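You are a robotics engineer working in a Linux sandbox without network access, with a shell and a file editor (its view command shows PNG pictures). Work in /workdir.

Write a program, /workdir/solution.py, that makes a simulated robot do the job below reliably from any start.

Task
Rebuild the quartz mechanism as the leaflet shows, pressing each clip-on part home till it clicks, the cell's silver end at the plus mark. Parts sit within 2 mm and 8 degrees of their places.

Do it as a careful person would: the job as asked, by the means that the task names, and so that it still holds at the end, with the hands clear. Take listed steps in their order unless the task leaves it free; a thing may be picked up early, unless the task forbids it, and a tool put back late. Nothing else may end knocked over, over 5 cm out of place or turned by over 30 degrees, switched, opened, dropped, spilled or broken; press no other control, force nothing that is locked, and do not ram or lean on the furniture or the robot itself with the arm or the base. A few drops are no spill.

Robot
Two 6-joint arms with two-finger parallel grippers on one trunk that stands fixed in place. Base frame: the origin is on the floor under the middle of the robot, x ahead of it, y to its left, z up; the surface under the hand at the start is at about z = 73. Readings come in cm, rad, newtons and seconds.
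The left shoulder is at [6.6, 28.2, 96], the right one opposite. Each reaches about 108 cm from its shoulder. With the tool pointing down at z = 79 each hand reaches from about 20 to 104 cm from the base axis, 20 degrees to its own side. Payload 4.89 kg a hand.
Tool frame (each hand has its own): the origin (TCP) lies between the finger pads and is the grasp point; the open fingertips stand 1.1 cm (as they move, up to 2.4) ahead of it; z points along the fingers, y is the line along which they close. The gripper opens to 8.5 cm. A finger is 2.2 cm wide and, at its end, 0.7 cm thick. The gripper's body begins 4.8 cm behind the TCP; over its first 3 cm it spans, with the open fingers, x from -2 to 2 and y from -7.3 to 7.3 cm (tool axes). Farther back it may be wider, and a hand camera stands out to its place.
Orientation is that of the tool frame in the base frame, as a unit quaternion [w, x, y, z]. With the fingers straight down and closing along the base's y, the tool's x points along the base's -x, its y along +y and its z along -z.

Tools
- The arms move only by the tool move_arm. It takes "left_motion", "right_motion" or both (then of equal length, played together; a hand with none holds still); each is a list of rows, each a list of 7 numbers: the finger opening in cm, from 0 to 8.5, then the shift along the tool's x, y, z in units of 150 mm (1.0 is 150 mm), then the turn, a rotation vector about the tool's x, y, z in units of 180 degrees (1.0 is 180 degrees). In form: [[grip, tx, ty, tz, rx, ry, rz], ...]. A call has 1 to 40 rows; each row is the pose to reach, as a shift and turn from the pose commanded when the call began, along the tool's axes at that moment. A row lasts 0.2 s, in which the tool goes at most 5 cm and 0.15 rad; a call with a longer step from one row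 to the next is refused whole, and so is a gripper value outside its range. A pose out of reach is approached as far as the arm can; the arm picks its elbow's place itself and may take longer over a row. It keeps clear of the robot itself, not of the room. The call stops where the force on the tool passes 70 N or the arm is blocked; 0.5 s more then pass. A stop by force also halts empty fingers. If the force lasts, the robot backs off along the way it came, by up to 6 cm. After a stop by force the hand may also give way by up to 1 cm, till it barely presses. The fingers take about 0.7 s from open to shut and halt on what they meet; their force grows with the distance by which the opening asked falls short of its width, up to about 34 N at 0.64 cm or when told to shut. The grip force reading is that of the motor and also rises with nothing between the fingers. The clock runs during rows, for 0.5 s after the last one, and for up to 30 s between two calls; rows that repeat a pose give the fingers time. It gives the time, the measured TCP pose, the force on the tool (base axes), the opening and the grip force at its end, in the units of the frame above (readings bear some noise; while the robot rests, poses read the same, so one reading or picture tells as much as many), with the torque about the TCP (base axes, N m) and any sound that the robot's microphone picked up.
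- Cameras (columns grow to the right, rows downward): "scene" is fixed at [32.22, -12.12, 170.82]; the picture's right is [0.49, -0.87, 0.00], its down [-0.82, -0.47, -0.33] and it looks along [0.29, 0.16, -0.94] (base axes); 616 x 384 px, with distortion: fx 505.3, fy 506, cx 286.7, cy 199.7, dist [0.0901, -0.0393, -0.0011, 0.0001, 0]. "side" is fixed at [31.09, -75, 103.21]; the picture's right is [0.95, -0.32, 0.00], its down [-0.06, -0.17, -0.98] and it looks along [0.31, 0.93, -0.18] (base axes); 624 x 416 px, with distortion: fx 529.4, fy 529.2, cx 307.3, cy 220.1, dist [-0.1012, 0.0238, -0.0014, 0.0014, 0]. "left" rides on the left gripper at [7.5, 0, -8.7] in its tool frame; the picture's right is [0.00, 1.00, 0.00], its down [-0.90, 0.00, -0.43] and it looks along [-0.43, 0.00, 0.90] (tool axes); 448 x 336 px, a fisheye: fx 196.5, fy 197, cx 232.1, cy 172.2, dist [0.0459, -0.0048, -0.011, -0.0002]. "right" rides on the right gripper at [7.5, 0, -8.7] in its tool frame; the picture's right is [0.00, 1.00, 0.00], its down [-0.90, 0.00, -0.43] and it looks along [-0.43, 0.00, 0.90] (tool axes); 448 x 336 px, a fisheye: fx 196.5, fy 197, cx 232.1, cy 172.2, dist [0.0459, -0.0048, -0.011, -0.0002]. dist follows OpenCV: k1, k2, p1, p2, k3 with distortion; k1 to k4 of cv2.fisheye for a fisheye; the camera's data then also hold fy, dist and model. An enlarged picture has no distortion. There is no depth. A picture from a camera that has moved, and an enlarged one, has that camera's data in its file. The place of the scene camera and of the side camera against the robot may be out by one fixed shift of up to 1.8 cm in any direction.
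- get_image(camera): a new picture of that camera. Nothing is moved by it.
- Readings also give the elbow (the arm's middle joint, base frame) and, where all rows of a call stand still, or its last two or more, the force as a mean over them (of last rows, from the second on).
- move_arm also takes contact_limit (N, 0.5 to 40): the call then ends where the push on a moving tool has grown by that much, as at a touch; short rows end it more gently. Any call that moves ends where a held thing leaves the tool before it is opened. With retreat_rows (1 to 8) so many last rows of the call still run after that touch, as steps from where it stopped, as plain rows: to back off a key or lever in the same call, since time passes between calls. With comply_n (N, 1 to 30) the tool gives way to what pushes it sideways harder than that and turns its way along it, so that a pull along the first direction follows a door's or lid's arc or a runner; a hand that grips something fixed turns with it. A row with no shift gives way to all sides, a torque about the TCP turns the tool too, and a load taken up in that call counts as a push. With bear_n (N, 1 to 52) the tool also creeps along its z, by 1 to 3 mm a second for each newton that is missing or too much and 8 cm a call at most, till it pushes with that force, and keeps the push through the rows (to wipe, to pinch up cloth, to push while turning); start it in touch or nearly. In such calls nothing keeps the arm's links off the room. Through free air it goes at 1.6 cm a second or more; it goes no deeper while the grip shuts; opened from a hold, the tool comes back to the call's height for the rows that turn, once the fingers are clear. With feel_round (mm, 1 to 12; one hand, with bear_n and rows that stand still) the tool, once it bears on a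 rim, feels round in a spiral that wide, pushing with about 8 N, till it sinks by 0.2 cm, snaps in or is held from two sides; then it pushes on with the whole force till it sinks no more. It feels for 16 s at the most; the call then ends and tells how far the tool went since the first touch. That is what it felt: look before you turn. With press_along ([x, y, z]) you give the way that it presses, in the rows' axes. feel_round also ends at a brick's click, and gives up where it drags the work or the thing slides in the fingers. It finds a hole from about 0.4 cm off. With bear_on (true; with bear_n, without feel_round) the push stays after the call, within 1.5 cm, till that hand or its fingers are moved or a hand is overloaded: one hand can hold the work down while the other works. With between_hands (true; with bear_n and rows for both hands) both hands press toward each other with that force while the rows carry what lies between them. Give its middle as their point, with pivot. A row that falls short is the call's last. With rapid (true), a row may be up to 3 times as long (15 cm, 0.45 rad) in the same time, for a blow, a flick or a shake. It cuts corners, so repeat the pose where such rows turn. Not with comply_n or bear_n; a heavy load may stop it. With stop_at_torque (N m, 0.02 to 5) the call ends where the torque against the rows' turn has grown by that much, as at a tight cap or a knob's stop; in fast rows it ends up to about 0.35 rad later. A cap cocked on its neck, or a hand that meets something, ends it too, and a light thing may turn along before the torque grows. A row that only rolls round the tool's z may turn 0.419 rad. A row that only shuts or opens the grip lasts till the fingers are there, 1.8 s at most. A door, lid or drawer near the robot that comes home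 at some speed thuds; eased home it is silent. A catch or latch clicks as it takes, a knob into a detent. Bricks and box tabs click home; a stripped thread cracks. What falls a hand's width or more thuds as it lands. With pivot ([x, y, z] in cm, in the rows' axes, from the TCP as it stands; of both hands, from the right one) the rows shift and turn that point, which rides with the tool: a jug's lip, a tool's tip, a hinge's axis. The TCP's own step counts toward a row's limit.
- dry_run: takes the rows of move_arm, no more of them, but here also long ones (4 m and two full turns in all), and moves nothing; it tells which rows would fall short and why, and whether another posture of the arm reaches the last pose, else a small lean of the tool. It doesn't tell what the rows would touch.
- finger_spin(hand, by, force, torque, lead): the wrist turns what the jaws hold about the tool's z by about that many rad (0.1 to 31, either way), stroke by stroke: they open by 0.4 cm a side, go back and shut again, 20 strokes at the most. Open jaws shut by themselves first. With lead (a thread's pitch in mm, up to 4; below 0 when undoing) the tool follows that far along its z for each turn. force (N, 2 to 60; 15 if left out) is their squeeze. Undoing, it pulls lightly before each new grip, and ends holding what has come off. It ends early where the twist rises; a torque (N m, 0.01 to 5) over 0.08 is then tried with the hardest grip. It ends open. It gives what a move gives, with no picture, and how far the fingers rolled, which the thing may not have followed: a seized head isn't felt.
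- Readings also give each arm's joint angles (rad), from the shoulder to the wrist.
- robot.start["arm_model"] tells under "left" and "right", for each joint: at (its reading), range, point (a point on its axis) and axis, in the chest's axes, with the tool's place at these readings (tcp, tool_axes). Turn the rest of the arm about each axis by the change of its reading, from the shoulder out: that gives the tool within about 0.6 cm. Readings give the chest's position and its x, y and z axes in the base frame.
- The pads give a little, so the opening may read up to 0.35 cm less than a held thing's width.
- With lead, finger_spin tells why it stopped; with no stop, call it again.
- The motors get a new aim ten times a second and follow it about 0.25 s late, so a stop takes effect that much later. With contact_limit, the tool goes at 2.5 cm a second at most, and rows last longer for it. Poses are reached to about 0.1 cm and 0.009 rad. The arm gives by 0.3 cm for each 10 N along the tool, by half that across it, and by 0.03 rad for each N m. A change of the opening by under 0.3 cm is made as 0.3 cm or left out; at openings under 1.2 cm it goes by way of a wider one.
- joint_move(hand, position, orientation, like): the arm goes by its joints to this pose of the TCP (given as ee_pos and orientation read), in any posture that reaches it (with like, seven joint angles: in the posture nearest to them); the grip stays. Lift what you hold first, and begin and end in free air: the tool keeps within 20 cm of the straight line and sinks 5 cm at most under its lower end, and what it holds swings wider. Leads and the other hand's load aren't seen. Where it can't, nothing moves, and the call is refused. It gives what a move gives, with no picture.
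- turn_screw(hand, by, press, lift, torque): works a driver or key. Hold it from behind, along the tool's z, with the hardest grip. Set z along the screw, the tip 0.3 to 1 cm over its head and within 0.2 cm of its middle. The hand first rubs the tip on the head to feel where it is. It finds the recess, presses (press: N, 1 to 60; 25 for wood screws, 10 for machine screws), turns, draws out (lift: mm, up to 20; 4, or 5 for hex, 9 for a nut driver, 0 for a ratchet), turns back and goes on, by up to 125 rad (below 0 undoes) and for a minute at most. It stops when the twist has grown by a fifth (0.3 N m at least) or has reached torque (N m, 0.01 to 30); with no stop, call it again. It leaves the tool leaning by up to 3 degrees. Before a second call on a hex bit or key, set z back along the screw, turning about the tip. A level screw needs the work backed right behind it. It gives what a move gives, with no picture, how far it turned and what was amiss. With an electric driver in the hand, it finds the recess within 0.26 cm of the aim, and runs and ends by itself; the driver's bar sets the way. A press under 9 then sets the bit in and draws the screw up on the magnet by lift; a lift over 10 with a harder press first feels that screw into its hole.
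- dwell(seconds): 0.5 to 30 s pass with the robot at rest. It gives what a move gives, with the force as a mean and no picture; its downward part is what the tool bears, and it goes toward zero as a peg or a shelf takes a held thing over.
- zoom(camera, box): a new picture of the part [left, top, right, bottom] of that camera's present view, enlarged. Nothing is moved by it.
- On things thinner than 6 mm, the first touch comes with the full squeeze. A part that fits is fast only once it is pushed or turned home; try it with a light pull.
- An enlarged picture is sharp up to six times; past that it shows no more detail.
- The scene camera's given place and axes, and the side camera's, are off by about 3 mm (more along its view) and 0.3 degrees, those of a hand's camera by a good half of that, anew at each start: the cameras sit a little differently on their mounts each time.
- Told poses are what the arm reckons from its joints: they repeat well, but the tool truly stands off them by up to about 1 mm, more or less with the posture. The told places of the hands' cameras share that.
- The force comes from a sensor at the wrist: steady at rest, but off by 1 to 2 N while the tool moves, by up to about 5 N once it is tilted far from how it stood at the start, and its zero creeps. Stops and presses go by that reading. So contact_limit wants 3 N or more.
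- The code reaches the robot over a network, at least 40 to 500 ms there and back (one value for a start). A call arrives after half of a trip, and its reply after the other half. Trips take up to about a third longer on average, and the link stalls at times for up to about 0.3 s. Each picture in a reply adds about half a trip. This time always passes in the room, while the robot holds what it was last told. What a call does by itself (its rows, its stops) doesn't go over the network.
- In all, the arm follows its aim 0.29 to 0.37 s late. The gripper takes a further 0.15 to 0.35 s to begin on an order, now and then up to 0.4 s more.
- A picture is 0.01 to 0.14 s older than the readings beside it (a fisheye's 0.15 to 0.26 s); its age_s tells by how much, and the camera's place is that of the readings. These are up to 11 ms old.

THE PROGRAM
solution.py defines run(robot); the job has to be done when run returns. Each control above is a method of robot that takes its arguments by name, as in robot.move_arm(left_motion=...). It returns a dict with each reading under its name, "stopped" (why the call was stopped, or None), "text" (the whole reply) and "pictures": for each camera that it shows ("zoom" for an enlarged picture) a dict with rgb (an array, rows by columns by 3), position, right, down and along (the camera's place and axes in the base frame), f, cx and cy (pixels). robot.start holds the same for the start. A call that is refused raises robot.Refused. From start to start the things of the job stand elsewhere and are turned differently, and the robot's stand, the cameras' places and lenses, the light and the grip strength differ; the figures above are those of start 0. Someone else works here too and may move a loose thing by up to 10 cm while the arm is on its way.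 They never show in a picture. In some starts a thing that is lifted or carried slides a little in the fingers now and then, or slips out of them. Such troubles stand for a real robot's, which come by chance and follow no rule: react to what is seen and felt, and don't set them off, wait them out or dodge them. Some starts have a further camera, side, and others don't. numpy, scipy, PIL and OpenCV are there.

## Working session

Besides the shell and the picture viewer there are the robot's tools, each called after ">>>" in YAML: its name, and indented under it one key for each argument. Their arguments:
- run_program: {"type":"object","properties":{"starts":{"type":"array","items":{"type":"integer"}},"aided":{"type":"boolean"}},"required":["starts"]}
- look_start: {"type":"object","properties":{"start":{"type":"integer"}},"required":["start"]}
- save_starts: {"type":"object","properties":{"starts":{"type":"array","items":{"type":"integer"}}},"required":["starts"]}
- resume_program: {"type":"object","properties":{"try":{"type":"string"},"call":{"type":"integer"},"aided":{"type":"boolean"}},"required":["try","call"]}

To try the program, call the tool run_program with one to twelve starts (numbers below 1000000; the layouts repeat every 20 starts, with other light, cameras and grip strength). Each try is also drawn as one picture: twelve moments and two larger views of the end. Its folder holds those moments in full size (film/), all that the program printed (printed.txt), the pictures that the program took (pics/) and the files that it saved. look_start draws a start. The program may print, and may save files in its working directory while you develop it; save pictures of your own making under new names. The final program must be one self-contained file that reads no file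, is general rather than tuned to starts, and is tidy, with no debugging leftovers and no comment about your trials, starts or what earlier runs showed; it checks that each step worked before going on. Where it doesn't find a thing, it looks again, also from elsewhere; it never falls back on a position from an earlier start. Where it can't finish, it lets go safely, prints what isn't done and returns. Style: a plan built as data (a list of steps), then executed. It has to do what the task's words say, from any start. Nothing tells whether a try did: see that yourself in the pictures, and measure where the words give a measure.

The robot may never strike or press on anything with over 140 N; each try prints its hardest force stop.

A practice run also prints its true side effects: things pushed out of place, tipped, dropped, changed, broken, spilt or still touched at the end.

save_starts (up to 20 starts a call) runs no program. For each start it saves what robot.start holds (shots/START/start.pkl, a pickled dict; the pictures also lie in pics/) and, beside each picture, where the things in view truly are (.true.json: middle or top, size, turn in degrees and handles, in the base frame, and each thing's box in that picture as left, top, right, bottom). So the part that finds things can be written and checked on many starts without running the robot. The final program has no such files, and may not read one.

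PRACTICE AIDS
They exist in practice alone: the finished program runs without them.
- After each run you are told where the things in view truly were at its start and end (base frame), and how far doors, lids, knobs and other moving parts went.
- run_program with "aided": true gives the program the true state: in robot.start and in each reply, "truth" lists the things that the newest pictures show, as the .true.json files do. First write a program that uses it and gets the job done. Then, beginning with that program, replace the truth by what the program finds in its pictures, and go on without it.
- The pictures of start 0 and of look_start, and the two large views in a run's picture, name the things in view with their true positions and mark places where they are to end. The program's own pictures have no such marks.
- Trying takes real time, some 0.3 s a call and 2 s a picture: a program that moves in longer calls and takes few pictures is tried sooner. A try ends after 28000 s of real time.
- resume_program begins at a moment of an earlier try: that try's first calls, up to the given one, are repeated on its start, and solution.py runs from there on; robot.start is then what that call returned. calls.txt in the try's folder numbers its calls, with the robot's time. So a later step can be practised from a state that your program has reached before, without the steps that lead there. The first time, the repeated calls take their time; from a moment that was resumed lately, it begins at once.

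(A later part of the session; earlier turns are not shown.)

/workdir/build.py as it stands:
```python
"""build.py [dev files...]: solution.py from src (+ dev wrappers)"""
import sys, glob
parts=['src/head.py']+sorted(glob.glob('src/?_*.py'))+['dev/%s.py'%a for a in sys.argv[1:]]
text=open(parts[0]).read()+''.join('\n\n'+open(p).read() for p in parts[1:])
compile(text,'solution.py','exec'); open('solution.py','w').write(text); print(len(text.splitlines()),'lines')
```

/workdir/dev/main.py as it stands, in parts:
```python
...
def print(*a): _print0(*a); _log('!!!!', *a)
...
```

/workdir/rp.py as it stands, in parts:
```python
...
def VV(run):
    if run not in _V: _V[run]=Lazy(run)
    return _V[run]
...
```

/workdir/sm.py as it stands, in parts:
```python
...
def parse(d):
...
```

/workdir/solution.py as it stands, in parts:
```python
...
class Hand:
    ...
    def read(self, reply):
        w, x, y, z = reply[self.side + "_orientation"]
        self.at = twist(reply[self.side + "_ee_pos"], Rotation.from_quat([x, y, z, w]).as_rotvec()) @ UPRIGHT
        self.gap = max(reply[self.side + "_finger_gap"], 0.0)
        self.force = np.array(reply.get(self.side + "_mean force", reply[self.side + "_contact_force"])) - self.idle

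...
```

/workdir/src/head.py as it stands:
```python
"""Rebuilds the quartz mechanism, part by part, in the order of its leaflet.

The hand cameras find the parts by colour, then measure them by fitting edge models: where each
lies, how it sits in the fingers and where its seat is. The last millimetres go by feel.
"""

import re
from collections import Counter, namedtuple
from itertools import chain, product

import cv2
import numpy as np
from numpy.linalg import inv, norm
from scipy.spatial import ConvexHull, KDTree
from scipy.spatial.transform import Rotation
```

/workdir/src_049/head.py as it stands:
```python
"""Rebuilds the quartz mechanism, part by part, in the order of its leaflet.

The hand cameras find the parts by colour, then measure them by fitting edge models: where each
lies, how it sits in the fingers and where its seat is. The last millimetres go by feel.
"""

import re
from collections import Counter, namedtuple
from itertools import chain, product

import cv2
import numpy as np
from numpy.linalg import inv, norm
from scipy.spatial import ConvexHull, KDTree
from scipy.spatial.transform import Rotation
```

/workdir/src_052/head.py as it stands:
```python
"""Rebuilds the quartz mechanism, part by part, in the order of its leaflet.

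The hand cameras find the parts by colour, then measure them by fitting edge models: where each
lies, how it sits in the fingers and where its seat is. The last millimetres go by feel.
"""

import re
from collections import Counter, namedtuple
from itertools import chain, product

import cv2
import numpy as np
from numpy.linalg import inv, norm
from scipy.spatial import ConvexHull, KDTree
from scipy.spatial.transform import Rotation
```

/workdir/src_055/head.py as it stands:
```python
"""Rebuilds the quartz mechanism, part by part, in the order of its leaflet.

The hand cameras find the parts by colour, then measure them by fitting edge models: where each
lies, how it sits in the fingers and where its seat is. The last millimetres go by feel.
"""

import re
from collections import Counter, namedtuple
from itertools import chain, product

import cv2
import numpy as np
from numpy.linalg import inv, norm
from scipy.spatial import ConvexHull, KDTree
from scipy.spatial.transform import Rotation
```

```bash
cd /workdir; for r in 055_start15 055_start35 048_start75 047_start75; do echo $r; awk '/== take white gear/{p=1} p&&/^ c[0-9]|!!!!|LOCATE/{print; n++} n>17{exit}' runs/$r/log.txt | tail -n +8 | cut -c1-130; done
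```

```text
055_start15
 c136 t260 l n8 g0.00  -> [40.9, 14.39, 78.51] gap 0.0 F [0.7, 0.4, 0.7] 
 c137 t262 l n4 g0.00 con4.0 -> [40.89, 14.41, 77.34] gap 0.0 F [1.0, -0.6, 2.6] stopped in row 4 (left hand): the force on the to
 c138 t264 l n7 g0.00  -> [40.9, 14.41, 77.18] gap 0.0 F [-3.75, -1.12, 32.3] 
 c139 t271 r n32 g0.00  -> [33.21, 5.08, 78.15] gap 0.56 F [22.6, 25.0, -0.6] 
!!!! take (white gear): the white gear is caught on the cover
 c140 t273 l n5 g0.00  -> [40.87, 23.03, 90.74] gap 0.0 F [0.5, -0.3, 0.9] 
 c141 t275 l n6 g0.00  -> [42.16, 41.98, 102.99] gap 0.0 F [0.2, -0.4, 0.7] 
 c142 t277 r n2 g0.96  -> [32.53, 4.32, 78.05] gap 0.99 F [0.2, 0.5, 0.11] 
 c143 t280 r n6 g0.96  -> [32.54, 4.34, 83.43] gap 0.99 F [0.2, 0.6, -0.3] 
 c144 t284 r n16 g8.50  -> [45.22, 3.76, 108.97] gap 8.53 F [0.16, 0.47, 0.31] 
 c146 t287 r n11 g8.50  -> [36.37, 4.67, 82.75] gap 8.53 F [0.45, 0.33, 0.22] 
055_start35
 c134 t249 l n8 g0.00  -> [40.55, 14.71, 78.43] gap 0.0 F [-1.2, 0.5, 0.3] 
 c135 t250 l n4 g0.00 con4.0 -> [40.67, 14.75, 77.34] gap 0.0 F [-0.9, -0.6, 0.9] stopped in row 4 (left hand): the force on the t
 c136 t253 l n7 g0.00  -> [40.7, 14.79, 77.18] gap 0.0 F [-6.23, -0.86, 31.0] 
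 c137 t260 r n32 g0.00  -> [33.2, 4.9, 78.09] gap 0.55 F [19.2, 22.5, 0.1] 
!!!! take (white gear): the white gear is caught on the cover
 c138 t262 l n5 g0.00  -> [40.65, 23.26, 90.79] gap 0.0 F [-0.9, -0.3, 0.0] 
 c139 t264 l n5 g0.00  -> [42.08, 41.79, 103.17] gap 0.0 F [-0.5, 0.2, -1.2] 
 c140 t266 r n2 g0.95  -> [32.6, 4.23, 77.95] gap 0.99 F [-0.33, 0.45, -0.29] 
 c141 t268 r n6 g0.95  -> [32.56, 4.23, 83.38] gap 0.99 F [-0.3, 0.7, -0.7] 
 c142 t273 r n17 g8.50  -> [45.26, 3.71, 108.99] gap 8.47 F [-0.56, 0.21, -0.31] 
 c144 t276 r n11 g8.50  -> [36.38, 4.58, 82.81] gap 8.47 F [-0.44, 0.25, 0.15] 
048_start75
 c130 t231 l n8 g0.00  -> [40.8, 14.71, 78.55] gap 0.0 F [-0.3, -0.2, -0.1] 
 c131 t232 l n4 g0.00 con4.0 -> [40.78, 14.7, 77.34] gap 0.0 F [-0.4, -0.2, 0.4] stopped in row 4 (left hand): the force on the to
 c132 t235 l n7 g0.00  -> [40.8, 14.72, 77.19] gap 0.0 F [-4.56, -0.33, 27.6] 
 c133 t236 r n2 g0.00  -> [36.09, 4.73, 78.01] gap 0.55 F [3.4, 0.9, -0.6] 
 c134 t237 r n2 g0.00  -> [35.86, 4.83, 77.99] gap 0.55 F [5.7, 3.4, 0.1] 
 c135 t238 r n2 g0.00  -> [35.59, 4.91, 77.99] gap 0.55 F [6.6, 5.5, -0.6] 
 c136 t240 r n2 g0.00  -> [35.28, 5.05, 78.01] gap 0.55 F [8.5, 6.3, -0.9] 
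 c137 t241 r n2 g0.00  -> [35.02, 5.12, 78.0] gap 0.55 F [9.0, 8.2, 0.6] 
 c138 t242 r n2 g0.00  -> [34.7, 5.23, 78.03] gap 0.55 F [8.8, 7.8, -1.2] 
 c139 t243 r n2 g0.00  -> [34.4, 5.33, 78.07] gap 0.55 F [10.0, 9.8, -0.6] 
 c140 t245 r n2 g0.00  -> [34.16, 5.42, 78.12] gap 0.55 F [10.7, 10.3, -0.3] 
047_start75
 c130 t231 l n8 g0.00  -> [40.78, 14.72, 78.53] gap 0.0 F [-0.2, -0.2, 0.3] 
 c131 t232 l n4 g0.00 con4.0 -> [40.86, 14.63, 77.34] gap 0.0 F [-0.5, -0.2, 0.3] stopped in row 4 (left hand): the force on the t
 c132 t235 l n7 g0.00  -> [40.87, 14.67, 77.18] gap 0.0 F [-4.56, -0.73, 27.84] 
 c133 t236 r n2 g0.00  -> [36.1, 4.69, 78.0] gap 0.55 F [5.3, 3.4, -0.8] 
 c134 t237 r n2 g0.00  -> [35.95, 4.72, 78.03] gap 0.55 F [6.1, 4.1, -0.5] 
 c135 t238 r n2 g0.00  -> [35.75, 4.78, 78.06] gap 0.55 F [6.9, 7.5, -0.7] 
 c136 t240 r n2 g0.00  -> [35.57, 4.77, 78.06] gap 0.55 F [8.4, 9.5, -0.6] 
 c137 t241 r n2 g0.00  -> [35.33, 4.81, 78.08] gap 0.55 F [7.1, 8.7, 0.6] 
 c138 t242 r n2 g0.00  -> [35.08, 4.81, 78.07] gap 0.55 F [8.9, 10.0, -0.8] 
 c139 t243 r n2 g0.00  -> [34.82, 4.82, 78.06] gap 0.55 F [10.5, 11.3, 0.0] 
 c140 t245 r n2 g0.00  -> [34.62, 4.79, 78.05] gap 0.55 F [11.9, 13.3, 0.1] 
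29-
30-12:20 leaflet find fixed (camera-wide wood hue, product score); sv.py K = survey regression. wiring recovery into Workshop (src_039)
```

```bash
cd /workdir; python3 - <<'E'
from rp import *
V=VV('055_start35'); ns=[n for n in V.d if 123<=n<=168]; print(ns)
ns=[ns[1],144,148,162,164,166]
ims=[cv2.resize(gam(V[n].rgb,.75),(330,330))[::-1,::-1] for n in ns]
cv2.imwrite('v/a.png',np.vstack([np.hstack(ims[:3]),np.hstack(ims[3:])])[...,::-1])
E
```

```text
[124, 126, 128, 143, 145, 147, 149, 151, 153, 155, 157, 159, 161, 163, 165, 167]Traceback (most recent call last):
  File "<stdin>", line 4, in <module>
  File "/workdir/rp.py", line 15, in __getitem__
    l,f=s.d[n]; v=View(dict(rgb=np.array(Image.open(f).convert('RGB')),f=l['f'],cx=l['c'][0],cy=l['c'][1]),l['camera'],[(finger_shape(l['gap']),l['at'])])
        ~~~^^^
KeyError: 144
```

View /workdir/v/a.png

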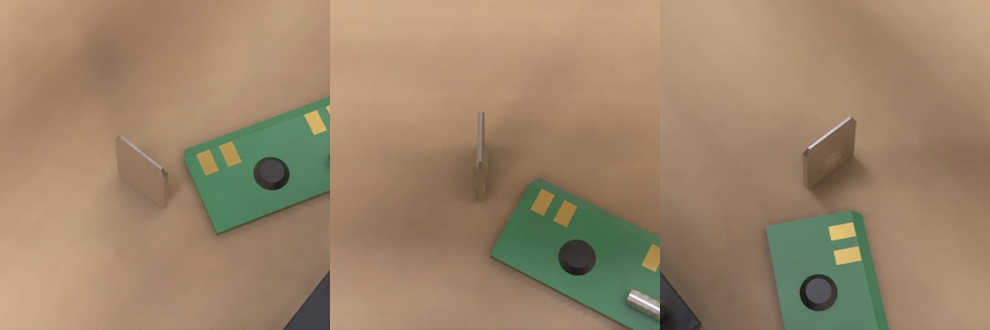

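```bash
cd /workdir && wc -l src/*.py && diff -r src_055 src
```

```text
   223 src/a_geometry.py
   228 src/b_models.py
   172 src/c_fitting.py
   180 src/d_hand.py
    58 src/e_parts.py
   166 src/f_finding.py
   355 src/g_seeing.py
   236 src/h_grasping.py
    15 src/head.py
   540 src/i_work.py
    44 src/k_plan.py
  2217 total
diff -r src_055/g_seeing.py src/g_seeing.py
266a267,272
>     def lies_in_seat(self, name):
>         """Whether a part lies in its seat, or so over it that it only has to be pressed."""
>         part = PARTS[name]
>         offsets = np.array([untwist(inv(self.seat(name)) @ self.where[name] @ spin) for spin in spins(name)])
>         return (np.abs(offsets) < (0.2, 0.2, 0.2 + part.clips * part.entry, 0.2, 0.2, 0.2)).all(axis=1).any()
> 
diff -r src_055/i_work.py src/i_work.py
17c17
<         self.lot = np.random.default_rng(0)
---
>         self.pressed, self.lot = False, np.random.default_rng(0)
191a192,194
>                 if self.scene.lies_in_seat(name) and not self.pressed:
>                     self.scene.where[name], self.hand.clicked = self.scene.seat(name), False
>                     return
269c272
<         self.misses, self.laid = 0, None
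---
>         self.misses, self.laid, self.pressed = 0, None, False
496c499
<         hand = self.hand
---
>         hand, self.pressed = self.hand, True
514c517
<         self.astray, self.failed, self.spots = None, [], []
---
>         self.astray, self.failed, self.spots, self.pressed = None, [], [], False
diff -r src_055/k_plan.py src/k_plan.py
3a4
> WHILE_HELD = ("examine", "line_up", "insert", "press_held", "release")  # not needed for a part that fell into its seat
32c33
<         if attempt(action, subject):
---
>         if action in WHILE_HELD and shop.held is None or attempt(action, subject):
```

```bash
cd /workdir && cat src/k_plan.py && cat src/i_work.py
```

```text
# ---------------------------------------------------------------- the plan

Step = namedtuple("Step", "action subject")
WHILE_HELD = ("examine", "line_up", "insert", "press_held", "release")  # not needed for a part that fell into its seat
ATTEMPTS = 14


def make_plan():
    """The steps in order. After trouble, work goes back to the first step with the same subject."""
    plan = [Step("check_cameras", "cameras"), Step("survey", "bench"), Step("locate_housing", "bench")]
    for name, part in PARTS.items():
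        actions = [("take", True), ("examine", True), ("line_up", True), ("insert", True), ("back_up", part.backed),
                   ("press_held", part.clips), ("release", True), ("press_home", part.clips),
                   ("stand_back", part.backed), ("inspect", True)]
        plan += [Step(action, name) for action, needed in actions if needed]
    return plan + [Step("clear_hands", "hands")]


def run(robot):
    shop, plan, failures = Workshop(robot), make_plan(), Counter()

    def attempt(action, subject):
        try:
            getattr(shop, action)(subject)
            return True
        except (Trouble, robot.Refused) as trouble:
            print(f"{action} ({subject}): {trouble}")
            return False

    index = 0
    while index < len(plan):
        action, subject = plan[index]
        if action in WHILE_HELD and shop.held is None or attempt(action, subject):
            index += 1
            continue
        failures[subject] += 1
        attempt("recover", subject)
        if failures[subject] == ATTEMPTS:
            attempt("put_back", subject)
            attempt("clear_hands", subject)
            break
        index = [step.subject for step in plan].index(subject)
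    left = [name for name in PARTS if name not in shop.scene.placed]
    print("Not fitted: " + ", ".join(left) if left else "The mechanism is rebuilt.")
# ---------------------------------------------------------------- the work

TRAVEL, LOOKOUT = 83.4, 109.0
OVER_GEARS = 1.4  # the fingertips keep so far over the housing's floor when they set a gear in
FEELING = [(0, 0)] * 2 + [far * np.array(way) for far in (0.08, 0.16) for way in ((1, 0), (-1, 0), (0, 1), (0, -1))]


class Workshop:
    """The steps of the job. Each raises Trouble if it did not work."""

    def __init__(self, robot):
        self.hands = [Hand(robot, side) for side in ("right", "left")]
        self.scene, self.hand = Scene(), None
        self.held = self.grasp = self.home = self.backing = None
        self.before = self.source = self.astray = self.laid = None
        self.failed, self.spots, self.strikes, self.misses = [], [], 0, 0
        self.pressed, self.lot = False, np.random.default_rng(0)

    # ---- getting about

    def travel(self, hand, goal, **options):
        """To a pose from above, keeping low and going round the leaflet."""
        start, end = above(hand.aim, TRAVEL), above(goal, TRAVEL)
        leaflet, back = self.scene.leaflet(), -self.scene.where["leaflet"][:3, 1]
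        if clearance(leaflet, goal, 0, options.get("grip", hand.gap)) < 0.3:
            raise Trouble("there is no room beside the leaflet")
        needed = min(2.5, *(clearance(leaflet, T, 0, 8.5) - 0.2 for T in (start, end)))
        detours = [[twist(far * back) @ T for T in ends]
                   for far in (6, 12, 20) for ends in ([start], [end], [start, end])]
        for detour in ([], *detours, [above(start, LOOKOUT), above(end, LOOKOUT)]):
            route = [start, *detour, end]
            if all(clearance(leaflet, T, 0, 8.5) > needed
                   for a, b in zip(route, route[1:]) for T in hand.line(a, b, 2.0)):
                break
        hand.go(*route, goal, step=4.5 if self.held is None else 2.0, **options)

    def park(self, hand):
        self.travel(hand, pose(42, 42 * hand.sign, 103, np.pi))

    def choose_hand(self, name):
        """Takes the arm that has to stretch least; the other one gets out of its way."""
        others = ["housing"] + ["parts board"] * (name in PROPPED and self.astray is not None)
        places = [self.scene.where[thing][:2, 3] for thing in (name, *others)]

        def stretch(hand):
            across = max(-hand.sign * places[0][1] - 20, 0)
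            return max(norm(place - hand.pivot) for place in places) + 20 * across - 4 * (hand is self.hand)

        return self.switch_to(min(self.hands, key=stretch))

    def switch_to(self, hand):
        if self.hand not in (None, hand):
            self.park(self.hand)
        self.hand = hand
        return hand

    def clear_hands(self, _=None):
        self.switch_to(None)

    # ---- looking round

    def check_cameras(self, _):
        for hand in self.hands:
            for x in (49.5, 45, 54, 41):
                hand.go(above(hand.aim, LOOKOUT), pose(x, 4 + 20 * hand.sign, LOOKOUT, np.pi), grip=2.0, rest=3)
                if hand.calibrate():
                    break

    def survey(self, wanted=None):
        """Looks over the whole bench, and again from elsewhere if something is missing."""
        self.clear_hands()
        for ahead, aside in ((0, 0), (-4, 7), (3, -5)):
            cameras = [], []
            for hand, views in zip(self.hands, cameras):
                y = 4 + hand.sign * (20 + aside)
                for x in (49.5 + ahead, 75 + ahead):
                    hand.go(above(hand.aim, LOOKOUT), pose(x, y, LOOKOUT, np.pi), grip=8.5, rest=4)
                    views += [hand.look((x + dx, y + dy, TABLE), 13.5) for dx in (-12.5, 8.5) for dy in (-11.5, 11.5)]
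                hand.go(pose(42, 42 * hand.sign, LOOKOUT, np.pi))
            missing = self.scene.read_plan(TablePlan(*cameras))
            missing = [name for name in missing if name == wanted or name not in PARTS]
            if not missing:
                return
        raise Trouble("not found: " + ", ".join(missing))

    def locate_housing(self, _):
        hand, housing = self.choose_hand("housing"), self.scene.where["housing"]
        self.travel(hand, housing @ hand_at(tips(0, 0, 7.5, -90), 8.5), grip=8.5, rest=3)
        self.scene.measure_housing([hand.look(housing[:3, 3], 8)])

    def overlook(self, hand, point):
        """One wide view of the bench from over a point."""
        self.travel(hand, pose(*point[:2], LOOKOUT, np.pi), grip=8.5, rest=4)
        return hand.look((*point[:2], TABLE), 27)

    # ---- taking a part

    def usual_grasp(self, name):
        """The best grasp from straight above for a part that waits in its place, and the room it leaves."""
        part, T, hand = PARTS[name], self.scene.where[name], self.hand
        turns = np.radians(range(0, 360, 10)) - yaw_of(T) if part.teeth is not None else [0]
        grips = [hand_at(pose(yaw=turn) @ grip, part.width) for grip in usual_grips(name) for turn in turns]
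        T = T if name == "red cell" else pose(*T[:3, 3], yaw_of(T))
        near, leaflet = self.scene.obstacles(name, self.scene.board_of.get(name)), self.scene.leaflet()
        near, pull = near[norm(near[:, :2] - T[:2, 3], axis=1) < 12], self.scene.way_off_cover(name)
        found = []
        for grip, opening in product(grips, (min(part.width + more, 8.5) for more in (1.0, 0.6))):
            P = T @ grip
            room = min(clearance(near, P, part.width, opening), clearance(leaflet, P, 0, 3) - 1, 0.6)
            wrist, firmness = abs(hand.twist_of(P)), 2 * abs(P[:3, 1] @ pull) - P[2, 3]
            merit = min(room, 4 * room - 0.6) + 0.4 * opening + firmness - 0.1 * wrist - 5 * (wrist > 2.85)
            found.append((Grasp(merit, P, inv(grip), part.width, opening, UP), room))
        return max(found, key=lambda pair: pair[0].merit)

    def planned_grasp(self, name, shift=(0, 0, 0)):
        scene = self.scene
        return choose_grasp(name, twist(shift) @ scene.where[name], scene.surroundings(name, shift), scene.leaflet(),
                            self.hand, self.failed)

    def sight(self, name):
        """Notes how the bench looks, goes over a part and measures it; surveys the bench again if it is gone."""
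        scene = self.scene
        for _ in range(3):
            if name in scene.where:
                hand, midway = self.choose_hand(name), (scene.middle(name) + scene.middle("housing")) / 2
                self.before, self.source = (hand, midway, self.overlook(hand, midway)), scene.where[name]
                for higher in (0, 1.5):
                    hover = above(pose(z=2.5) @ self.usual_grasp(name)[0].pose, TABLE + 7.6)
                    self.travel(hand, pose(z=higher) @ hover, grip=8.5 if PARTS[name].width > 2 else 3.0, rest=3)
                    if scene.measure(name, hand.look(scene.middle(name), radius_of(name) + 1.5 + higher)):
                        self.source, (grasp, room) = scene.where[name], self.usual_grasp(name)
                        return (room < 0.05 or len(self.failed) > 1) and self.planned_grasp(name) or grasp
                if scene.times_in_vain(name, self.source[:2, 3]):
                    found = self.study(name, scene.middle(name), Changes(*self.before[2:] * 2), [self.source])
                    if found.support > SURE:
                        return self.adopt(name, found.pose)
                scene.doubt(name)
            self.survey(name)
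        raise Trouble(f"the {name} is not to be found")

    def track_down(self, name):
        """Finds a part that has gone astray, by what has changed on the bench, and measures how it lies."""
        scene, (hand, midway, before), (middle, size) = self.scene, self.before, ball_of(name)
        changes, found = Changes(before, self.overlook(self.switch_to(hand), midway)), []
        changes.forget(cloud_of(name, self.source))
        source, hints = carry(self.source, middle), [self.source, scene.seat(name)]
        places = [*changes.places(size, self.astray), self.astray]
        if self.laid is not None or norm((self.astray - source)[:2]) < 1:
            places, hints, self.laid = [self.astray, *places[:-1]], hints if self.laid is None else [self.laid], None
        if 1 < norm((self.astray - source)[:2]) < 10:
            places.insert(2, source)
        for place in places:
            scene.where[name] = twist(place)
            self.choose_hand(name)
            T, support = self.study(name, place, changes, hints)
            if support > SEEN and name in scene.board_of and scene.same_place(name, T, self.source):
                scene.where[name], self.astray = self.source, None
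                return self.sight(name)
            found.append(Fit(T, support + 0.2 * changes.share(cloud_of(name, T))))
            if found[-1].support > SURE + 0.2:
                break
        if best_of(found).support < SURE + 0.1:
            del scene.where[name]
            self.astray = None if name in MARKS else self.astray
            raise Trouble(f"the {name} is not to be found")
        return self.adopt(name, best_of(found).pose)

    def adopt(self, name, T):
        """Takes note of a part that lies out of its place, and plans a grasp for it."""
        self.scene.where[name], self.astray = T, carry(T, ball_of(name)[0])
        self.scene.board_of.pop(name, None)
        return self.planned_grasp(name)

    def study(self, name, place, changes, hints):
        """Looks at a place from three sides, for a part that may lie any way up."""
        hand, views = self.hand, []
        for heading in np.radians([130, 180, 230, 270, 90]):
            T = pose(*place[:2], TABLE + 9.8, heading)
            if len(views) < 3 and hand.reaches(T) and clearance(self.scene.leaflet(), T, 0, 8.5) > 0.5:
                self.travel(hand, T, grip=8.5, rest=3)
                views.append(hand.look(place, ball_of(name)[1] + 2))
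        if len(views) < 2:
            return Fit(twist(place), 0.0)
        T, support = locate(name, views, place, changes, hints)
        return Fit(self.scene.settled(name, T, views), support)

    def take(self, name):
        """A part that can't be gripped for fitting as it lies is first pushed clear or laid upright on bare wood."""
        for _ in range(7):
            if self.held is None:
                grasp = self.sight(name) if self.astray is None else self.track_down(name)
                if self.scene.lies_in_seat(name) and not self.pressed:
                    self.scene.where[name], self.hand.clicked = self.scene.seat(name), False
                    return
                stubborn = self.misses > 1 and name not in self.scene.board_of
                if (stubborn or not grasp) and self.push_clear(name):
                    continue
                if not grasp:
                    raise Trouble(f"there is no room to take the {name}")
                self.pick(name, grasp)
            if self.grasp.usual:
                return
            self.lay_down(name)
        raise Trouble(f"the {name} does not come to lie so that it can be fitted")

    def push_clear(self, name):
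        """Shut fingers slide a part to where it can be gripped, or toward the open, if they can."""
        hand, scene = self.hand, self.scene
        scenario = name, scene.where[name], scene.surroundings(name), hand
        ways = pushes(*scenario) or nudges(*scenario, self.lot)
        if not ways:
            return False
        self.misses, self.astray = 0, carry(scene.where[name], ball_of(name)[0])
        _, start, shift, force = next((way for way in ways[:12] if self.planned_grasp(name, way.shift)), ways[0])
        self.travel(hand, above(start, TABLE + 8), grip=0)
        hand.lower(pose(z=1.3) @ start)
        hand.settle(pose(z=1.3) @ start, 0.1)
        hand.lower(start, 3.0)
        if hand.at[2, 3] > start[2, 3] + 0.6:
            raise Trouble(f"the fingers met something beside the {name}")
        hand.bear(force)
        before = hand.at
        hand.send(hand.line(hand.aim, twist(shift) @ hand.aim, 0.15), contact_limit=10.0 if force else 5.0)
        self.laid = hand.at @ inv(before) @ scene.where[name]
        self.astray = carry(self.laid, ball_of(name)[0])
        hand.rise(3.0)
        return True

    def reach_for(self, name, grasp):
        """Brings the open fingers round a part."""
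        hand, P, way = self.hand, grasp.pose, grasp.way
        hover, ready = twist(max((TABLE + 7.6 - P[2, 3]) / way[2], 2.5) * way) @ P, twist(1.3 * way) @ P
        if norm(untwist(inv(hand.aim) @ hover) / (12, 12, 12, 1, 1, 1)) > 0.3:
            self.travel(hand, hover, grip=grasp.opening)
        hand.go(hover, grip=grasp.opening)
        if hover[2, 3] - ready[2, 3] > 1.6 and hand.lower(ready):
            raise Trouble(f"the way down to the {name} is blocked")
        hand.settle(ready, 0.1)
        touched = hand.lower(P)
        if touched and hand.at[2, 3] > P[2, 3] + 0.2:
            raise Trouble(f"the fingers met something over the {name}")
        if grasp.grounded:
            if touched or hand.lower(pose(z=-0.35) @ P, 3.0):
                hand.bear(CORNER_FORCE if abs(P[2, 0]) > CORNER_PITCH else 4.0)
< truncated lines 289-300 >
...           raise Trouble(f"the fingers missed the {name}")
        held = twist(carry(inv(hand.at), grasp.pose[:3, 3]) * (1, 0, 1)) @ grasp.held
        higher = pose(z=hand_at(held @ part.grip, part.width)[2, 3])
        if grasp.usual and "contact" in name and higher[2, 3] > 0.14:
            hand.let_go()
            hand.settle(higher @ hand.at, step=0.3)
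            hand.fingers(0)
            held = inv(higher) @ held
        self.draw_off_cover(name)
        self.held, hand.clicked = held @ part.hang if grasp.usual else held, False
        hand.rise(2.5)
        self.check_hold(name)
        if grasp.light and self.left_behind(name):
            self.held = None
            raise Trouble(f"the {name} was not lifted")
        self.stand_back()
        self.misses, self.laid, self.pressed = 0, None, False
        scene.board_of.pop(name, None)
        del scene.where[name]

    def left_behind(self, name):
        """A light grip can't be felt, so the camera looks whether the plate is between the pads."""
        hand, shape = self.hand, ALL_ROUND[name]
        view = hand.look(carry(hand.at @ self.held, ball_of(name)[0]), ball_of(name)[1] + 3)
        lifted, lying = (fit(shape, search(shape, [T], view, radius)[0].pose, [view], [0.1] * 3 + [0.1] * 3).support
                         for T, radius in ((hand.at @ self.held, 0.3), (self.scene.where[name], 0.6)))
        return lying > lifted + 0.15

    def props(self, name, lean):
        """The hand's poses that leave a flat plate on its block, or a slot plate against the edge of the board."""
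        board, P = self.scene.where["parts board"], lean @ self.held
        if name in SLOTS:
            foot, base = pose(*P[:2, 3], 0, np.arctan2(P[1, 2], P[0, 2])), SHAPES["parts board"][0]
            x, _, z = cloud_of(name, inv(foot) @ P).T
            off = x[z < 1.05].max() + 0.04
            places = [pose(*corner, 0, np.arctan2(side[0], -side[1])) @ pose(-off, -along, 0.04)
                      for corner, side in zip(base.outline, base.sides) for along in np.arange(2.5, norm(side) - 2)]
        else:
            foot, middle = pose(*P[:2, 3], 0, np.arctan2(-P[0, 1], P[1, 1])), PARTS[name].push[:3, 3]
            places = [pose(*BOARDS["parts board"][name]) @ about(middle, turn * UP) for turn in (0, np.pi)]
        return [board @ place @ inv(foot) @ lean for place in places]

    def bare_spots(self, name, lean):
        """The hand's poses that leave the held part on the table."""
        lean = twist(-carry(lean @ self.held, ball_of(name)[0]) * (1, 1, 0)) @ lean
        spots = [spot for spot in self.before[1] + lattice((-24, 24), (-24, 24), (0, 0), step=3)
                 if 32 < norm(spot[:2] - self.hand.pivot) < 74 and spot[0] > 38 and self.hand.sign * spot[1] > -12
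                 and self.scene.on_bench(spot)]
        return [pose(x, y, TABLE, heading) @ lean
                for x, y, _ in spots for heading in np.radians([90, 135, 180, 225, 270])]

    def ways_to_lay(self, name):
        """The roomiest pose for each heading of the hand, and whether it props the part up; those that do first."""
        hand, width, midway, (middle, size) = self.hand, self.grasp.width, self.before[1], ball_of(name)
        _, lean, can_prop = laying(name, self.held, width)
        things = np.vstack([self.scene.obstacles(name), self.scene.leaflet()])

        def merit(T):
            spot = carry(T @ self.held, middle)
            free = min(norm(clutter[:, :2] - spot[:2], axis=1).min() - size, 4 if propped else 7)
            far = norm(spot[:2] - midway[:2]) + 2 * max(norm(spot[:2] - hand.pivot) - 64, 0)
            return free + 3 * min(clearance(clutter, T, 0, 8.5), 2) - 0.1 * far + abs(T[0, 1])

        for propped in (True, False) if can_prop else (False,):
            clutter, headings = (things[np.abs(things[:, 2] - TABLE - 1) > 0.01] if propped else things)[::3], set()
            poses = list(filter(hand.reaches, (self.props if propped else self.bare_spots)(name, lean)))
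            for T in sorted(poses, key=merit, reverse=True) if name in SLOTS or not propped else poses:
                if round(yaw_of(T), 1) not in headings and clearance(things, T, width, width + 1.2) > 0:
                    headings.add(round(yaw_of(T), 1))
                    yield T, propped

    def work_left(self, name, T, propped):
        """Zero if a part that is let go in this pose can be gripped for fitting; it is worse where that has failed."""
        if not propped:
            T = at_rest(name, T)
            T = pose(z=TABLE - cloud_of(name, T)[:, 2].min()) @ T
        self.scene.where[name] = T
        grasp = self.planned_grasp(name)
        del self.scene.where[name]
        again = sum(norm(carry(T, ball_of(name)[0]) - spot) < 2 for spot in self.spots) * propped
        return 0.4 * again + (9 if not grasp else 0 if grasp.usual else 1 + laying(name, grasp.held, grasp.width).cost)

    def lay_down(self, name):
        """Props the held part up for a new grip, or lays it on bare wood as upright as the hand can lean."""
        hand, options = self.hand, []
        for T, propped in self.ways_to_lay(name):
            options.append((round(self.work_left(name, T @ self.held, propped), 1), T, propped))
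            if options[-1][0] == 0:
                break
        if not options:
            raise Trouble(f"there is no room to lay the {name} down")
        _, T, propped = min(options, key=lambda option: option[0])
        if propped:
            foot = (T @ self.held)[:3, 3]
            self.travel(hand, pose(*foot[:2], TRAVEL + 1, np.pi), rest=3)
            T = self.scene.measure_board("parts board", hand.look(foot, 8)) @ T
        self.travel(hand, pose(z=2.2) @ T)
        hand.settle(pose(z=0.8) @ T, 0.1)
        hand.lower(T, 3.0)
        self.laid, self.held = hand.at @ self.held, None
        self.astray = carry(self.laid, ball_of(name)[0])
        self.spots.append(self.astray)
        hand.fingers(min(hand.gap + 1.2, 8.5))
        hand.go(pose(z=0.1) @ hand.aim @ pose(z=2), hand.aim @ pose(z=6), step=1.0)

    def draw_off_cover(self, name):
        """A part may be caught on the loose cover; the other hand keeps that on the bench."""
        hand, way = self.hand, self.scene.way_off_cover(name)
        if way.any():
            corners = carry(self.scene.where["smoky cover"], list(product((-3.8, 3.8), (-1.6, 1.6), [2.1])))
            self.hold_down(min(corners, key=lambda corner: corner @ way + hand.sign * corner[1]), 1.1)
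            start = hand.at
            hand.send(hand.line(hand.aim, twist(3.8 * way) @ hand.aim, 0.12))
            if norm(hand.force[:2]) > 4:
                self.scene.where["smoky cover"] = hand.at @ inv(start) @ self.scene.where["smoky cover"]
                raise Trouble(f"the {name} is caught on the cover")

    def check_hold(self, name):
        if not self.hand.holds(self.grasp.width):
            raise Trouble(f"the {name} is not in the fingers")

    def look_in_hand(self, name):
        self.check_hold(name)
        hand = self.hand
        view = hand.look(carry(hand.at @ self.held, (0, 0, 0.4)), radius_of(name) + 1.5)
        return view, self.scene.measure_held(name, hand, self.held, view)

    def over_bare_wood(self, name):
        """A pose near the housing in which the camera sees nothing else behind the held part."""
        hand, housing = self.hand, self.scene.where["housing"]
        T = above(self.seated_hand(name, housing), TRAVEL)
        eye, middle = (T @ hand.mount)[:3, 3], carry(T @ self.held, (0, 0, 0.6))
        leaflet, enough = self.scene.leaflet(), 1.2 * radius_of(name) + 1.6
        clutter = np.vstack([self.scene.obstacles(name), leaflet[leaflet[:, 2] < middle[2]]])
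        shrink = (middle[2] - eye[2]) / (clutter[:, 2:] - eye[2])

        def merit(shift):
            room = norm(eye + (clutter - shift - eye) * shrink - middle, axis=1).min()
            return min(room, enough) - 0.04 * norm(shift) - 0.03 * norm(T[:3, 3] + shift - hand.at[:3, 3])

        shifts = [housing[:3, :3] @ shift for shift in product(range(-16, 17), range(-13, 5), [0])]
        for spot in (twist(shift) @ T for shift in sorted(shifts, key=merit, reverse=True)):
            within_reach = norm(spot[:2, 3] - hand.pivot) < 84 and hand.sign * spot[1, 3] > -20
            if within_reach and clearance(leaflet, spot, 0, 8.5) > 2.5:
                return spot
        return T

    def examine(self, name):
        """Measures how the part sits in the fingers."""
        self.travel(self.hand, self.over_bare_wood(name), rest=3)
        _, found = self.look_in_hand(name)
        if found.support < SEEN - 0.1:
            raise Trouble(f"the {name} is not to be seen in the fingers")
        self.held = found.pose

    # ---- fitting it

    def seated_hand(self, name, housing):
        """The hand's pose when the part that it holds is home."""
        part, held = PARTS[name], self.held
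        if part.teeth is not None:
            held = held @ pose(yaw=-yaw_of(held) - yaw_of(part.grip))
        return housing @ part.seat @ inv(held)

    def line_up(self, name):
        """Brings the part just over its seat. If it seems to have slid on the way, it is examined anew."""
        part, hand, scene = PARTS[name], self.hand, self.scene
        hover = max(part.entry + 0.5, {"stator plate": 2.6, "rotor": 2.6, "smoky cover": 3.2}.get(name, 0))
        for again in (True, False):
            self.travel(hand, pose(z=hover) @ self.seated_hand(name, scene.where["housing"]), rest=3)
            view, found = self.look_in_hand(name)
            if not again or norm((found.pose - self.held)[:3, 3]) < 0.1:
                break
            self.examine(name)
        views = [hand.look(scene.where["housing"][:3, 3], 7.5), view]
        self.home = self.seated_hand(name, scene.measure_housing(views, [(SHAPES[name], hand.at @ self.held)]))
        ready = pose(z=part.entry + 0.25) @ self.home
        if hover > part.entry + 0.8:
            hand.go(above(self.home, hand.aim[2, 3]))
            if hand.lower(ready):
                raise Trouble(f"the way down is blocked for the {name}")
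        hand.settle(ready, 0.07)

    def insert(self, name):
        """Sets the part on its pins or into its slot, feeling round the place that the camera gives."""
        part, hand, home = PARTS[name], self.hand, self.home
        drop = part.drop
        if name in ARBORS:
            drop = max(drop, self.scene.where["housing"][2, 3] + OVER_GEARS + tip_depth(hand.gap) - home[2, 3])
        deepest = max(part.entry - 0.45, drop - 0.08)
        heights = [*part.entry + np.array([0.25, 0.25, 0.05, -0.1]), part.entry / 2 + deepest / 2, deepest, deepest]
        for x, y in FEELING:
            hand.send([twist(home[:3, :3] @ (x, y, 0) + (0, 0, height)) @ home for height in heights])
            self.check_hold(name)
            if hand.clicked or hand.at[2, 3] - home[2, 3] < max(part.entry - 0.17, drop + 0.13):
                break
            hand.send([pose(z=part.entry + 0.25 - deepest) @ hand.aim])
        else:
            raise Trouble(f"the {name} does not go in")
        end = twist((*(0.012 * hand.force[:2]), drop - deepest)) @ hand.aim
        if end[2, 3] < hand.aim[2, 3] - 0.3:
            hand.lower(end, 8.0)
        else:
            hand.send([end] * 2)

    def back_up(self, name):
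        """The housing is held down by its cover."""
        self.hold_down(carry(self.scene.where["housing"], (3 * self.hand.sign, -3, 2.5)), 0.25)

    def hold_down(self, point, depth):
        """The other hand, leaning to its own side, presses on the cover at this point."""
        other = next(hand for hand in self.hands if hand is not self.hand)
        touch = hand_at(tips(*point, 180, roll=35 * other.sign), 0)
        other.go(pose(z=3.4) @ touch @ pose(z=15), grip=0)
        self.backing = other
        other.go(pose(z=1.4) @ touch, step=2.5, rest=1)
        if not other.lower(pose(z=-0.3) @ touch):
            raise Trouble("the other hand does not feel the cover")
        pressing = other.line(other.aim, pose(z=-depth) @ other.aim, 0.25)
        other.send(pressing + pressing[-1:] * 2)

    def stand_back(self, _=None):
        if self.backing:
            other, self.backing = self.backing, None
            lifted = pose(z=other.at[2, 3] - other.aim[2, 3] + 1.3) @ other.aim
            other.go(lifted, lifted @ pose(z=15))
            self.park(other)

    def press_held(self, name):
        """A thin part is kept in the fingers till it has clicked."""
        hand = self.hand
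        hand.press(22 if name in SLOTS else 24)
        if name in SLOTS and not hand.clicked and hand.at[2, 3] > self.home[2, 3] + 0.22:
            raise Trouble(f"the {name} did not go home")

    def release(self, name):
        self.hand.let_go()
        self.held, self.scene.where[name] = None, self.scene.seat(name)
        self.astray = self.scene.middle(name)
        self.hand.rise(3.0)

    def press_home(self, name):
        """If it has not clicked yet, shut fingers press on its middle."""
        hand, self.pressed = self.hand, True
        if not hand.clicked:
            touch = self.scene.seat(name) @ hand_at(PARTS[name].push, 0)
            hand.go(above(hand.aim, touch[2, 3] + 3), pose(z=3) @ touch, grip=0)
            hand.settle(pose(z=1) @ touch)
            hand.lower(pose(z=-0.3) @ touch)
            hand.press(44)
            hand.rise(3.0)
        if not hand.clicked:
            raise Trouble(f"the {name} did not click")

    def inspect(self, name):
        hand, seat = self.hand, self.scene.seat(name)
        hand.go(hand.aim, grip=8.5, rest=4)
        seen = self.scene.is_seated(name, hand.look(carry(seat, (0, 0, 0.4)), radius_of(name) + 1.5))
        if not (seen or hand.clicked):
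            raise Trouble(f"the {name} is not in its seat")
        self.scene.placed.append(name)
        self.astray, self.failed, self.spots, self.pressed = None, [], [], False

    # ---- after trouble

    def recover(self, name):
        """Lifts the hands clear. A part that is not properly held is let go; a grip that keeps failing is given up."""
        self.stand_back()
        hand = self.hand
        if self.held is not None:
            self.astray, self.strikes = carry(hand.at @ self.held, ball_of(name)[0]), self.strikes + 1
            self.grasp = self.grasp._replace(usual=self.grasp.usual and self.strikes < 3)
            self.held = self.held if hand.holds(self.grasp.width) else None
        if hand:
            if self.held is None and hand.grip == 0:
                hand.let_go()
            try:
                hand.rise(max(TRAVEL - hand.aim[2, 3], 1.0), rest=1)
            except Trouble:
                out = hand.at[:2, 3] - hand.pivot
                hand.go(twist((*(10 * unit(out) * np.sign(60 - norm(out))), 4)) @ hand.aim, step=2.0, rest=1)

    def put_back(self, name):
        if self.held is not None:
            self.lay_down(name)
```

```bash
cd /workdir && python3 build.py main && python3 -c "import ast;ast.parse(open('solution.py').read())" && cp -r src src_056
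```

```text
2395 lines
```

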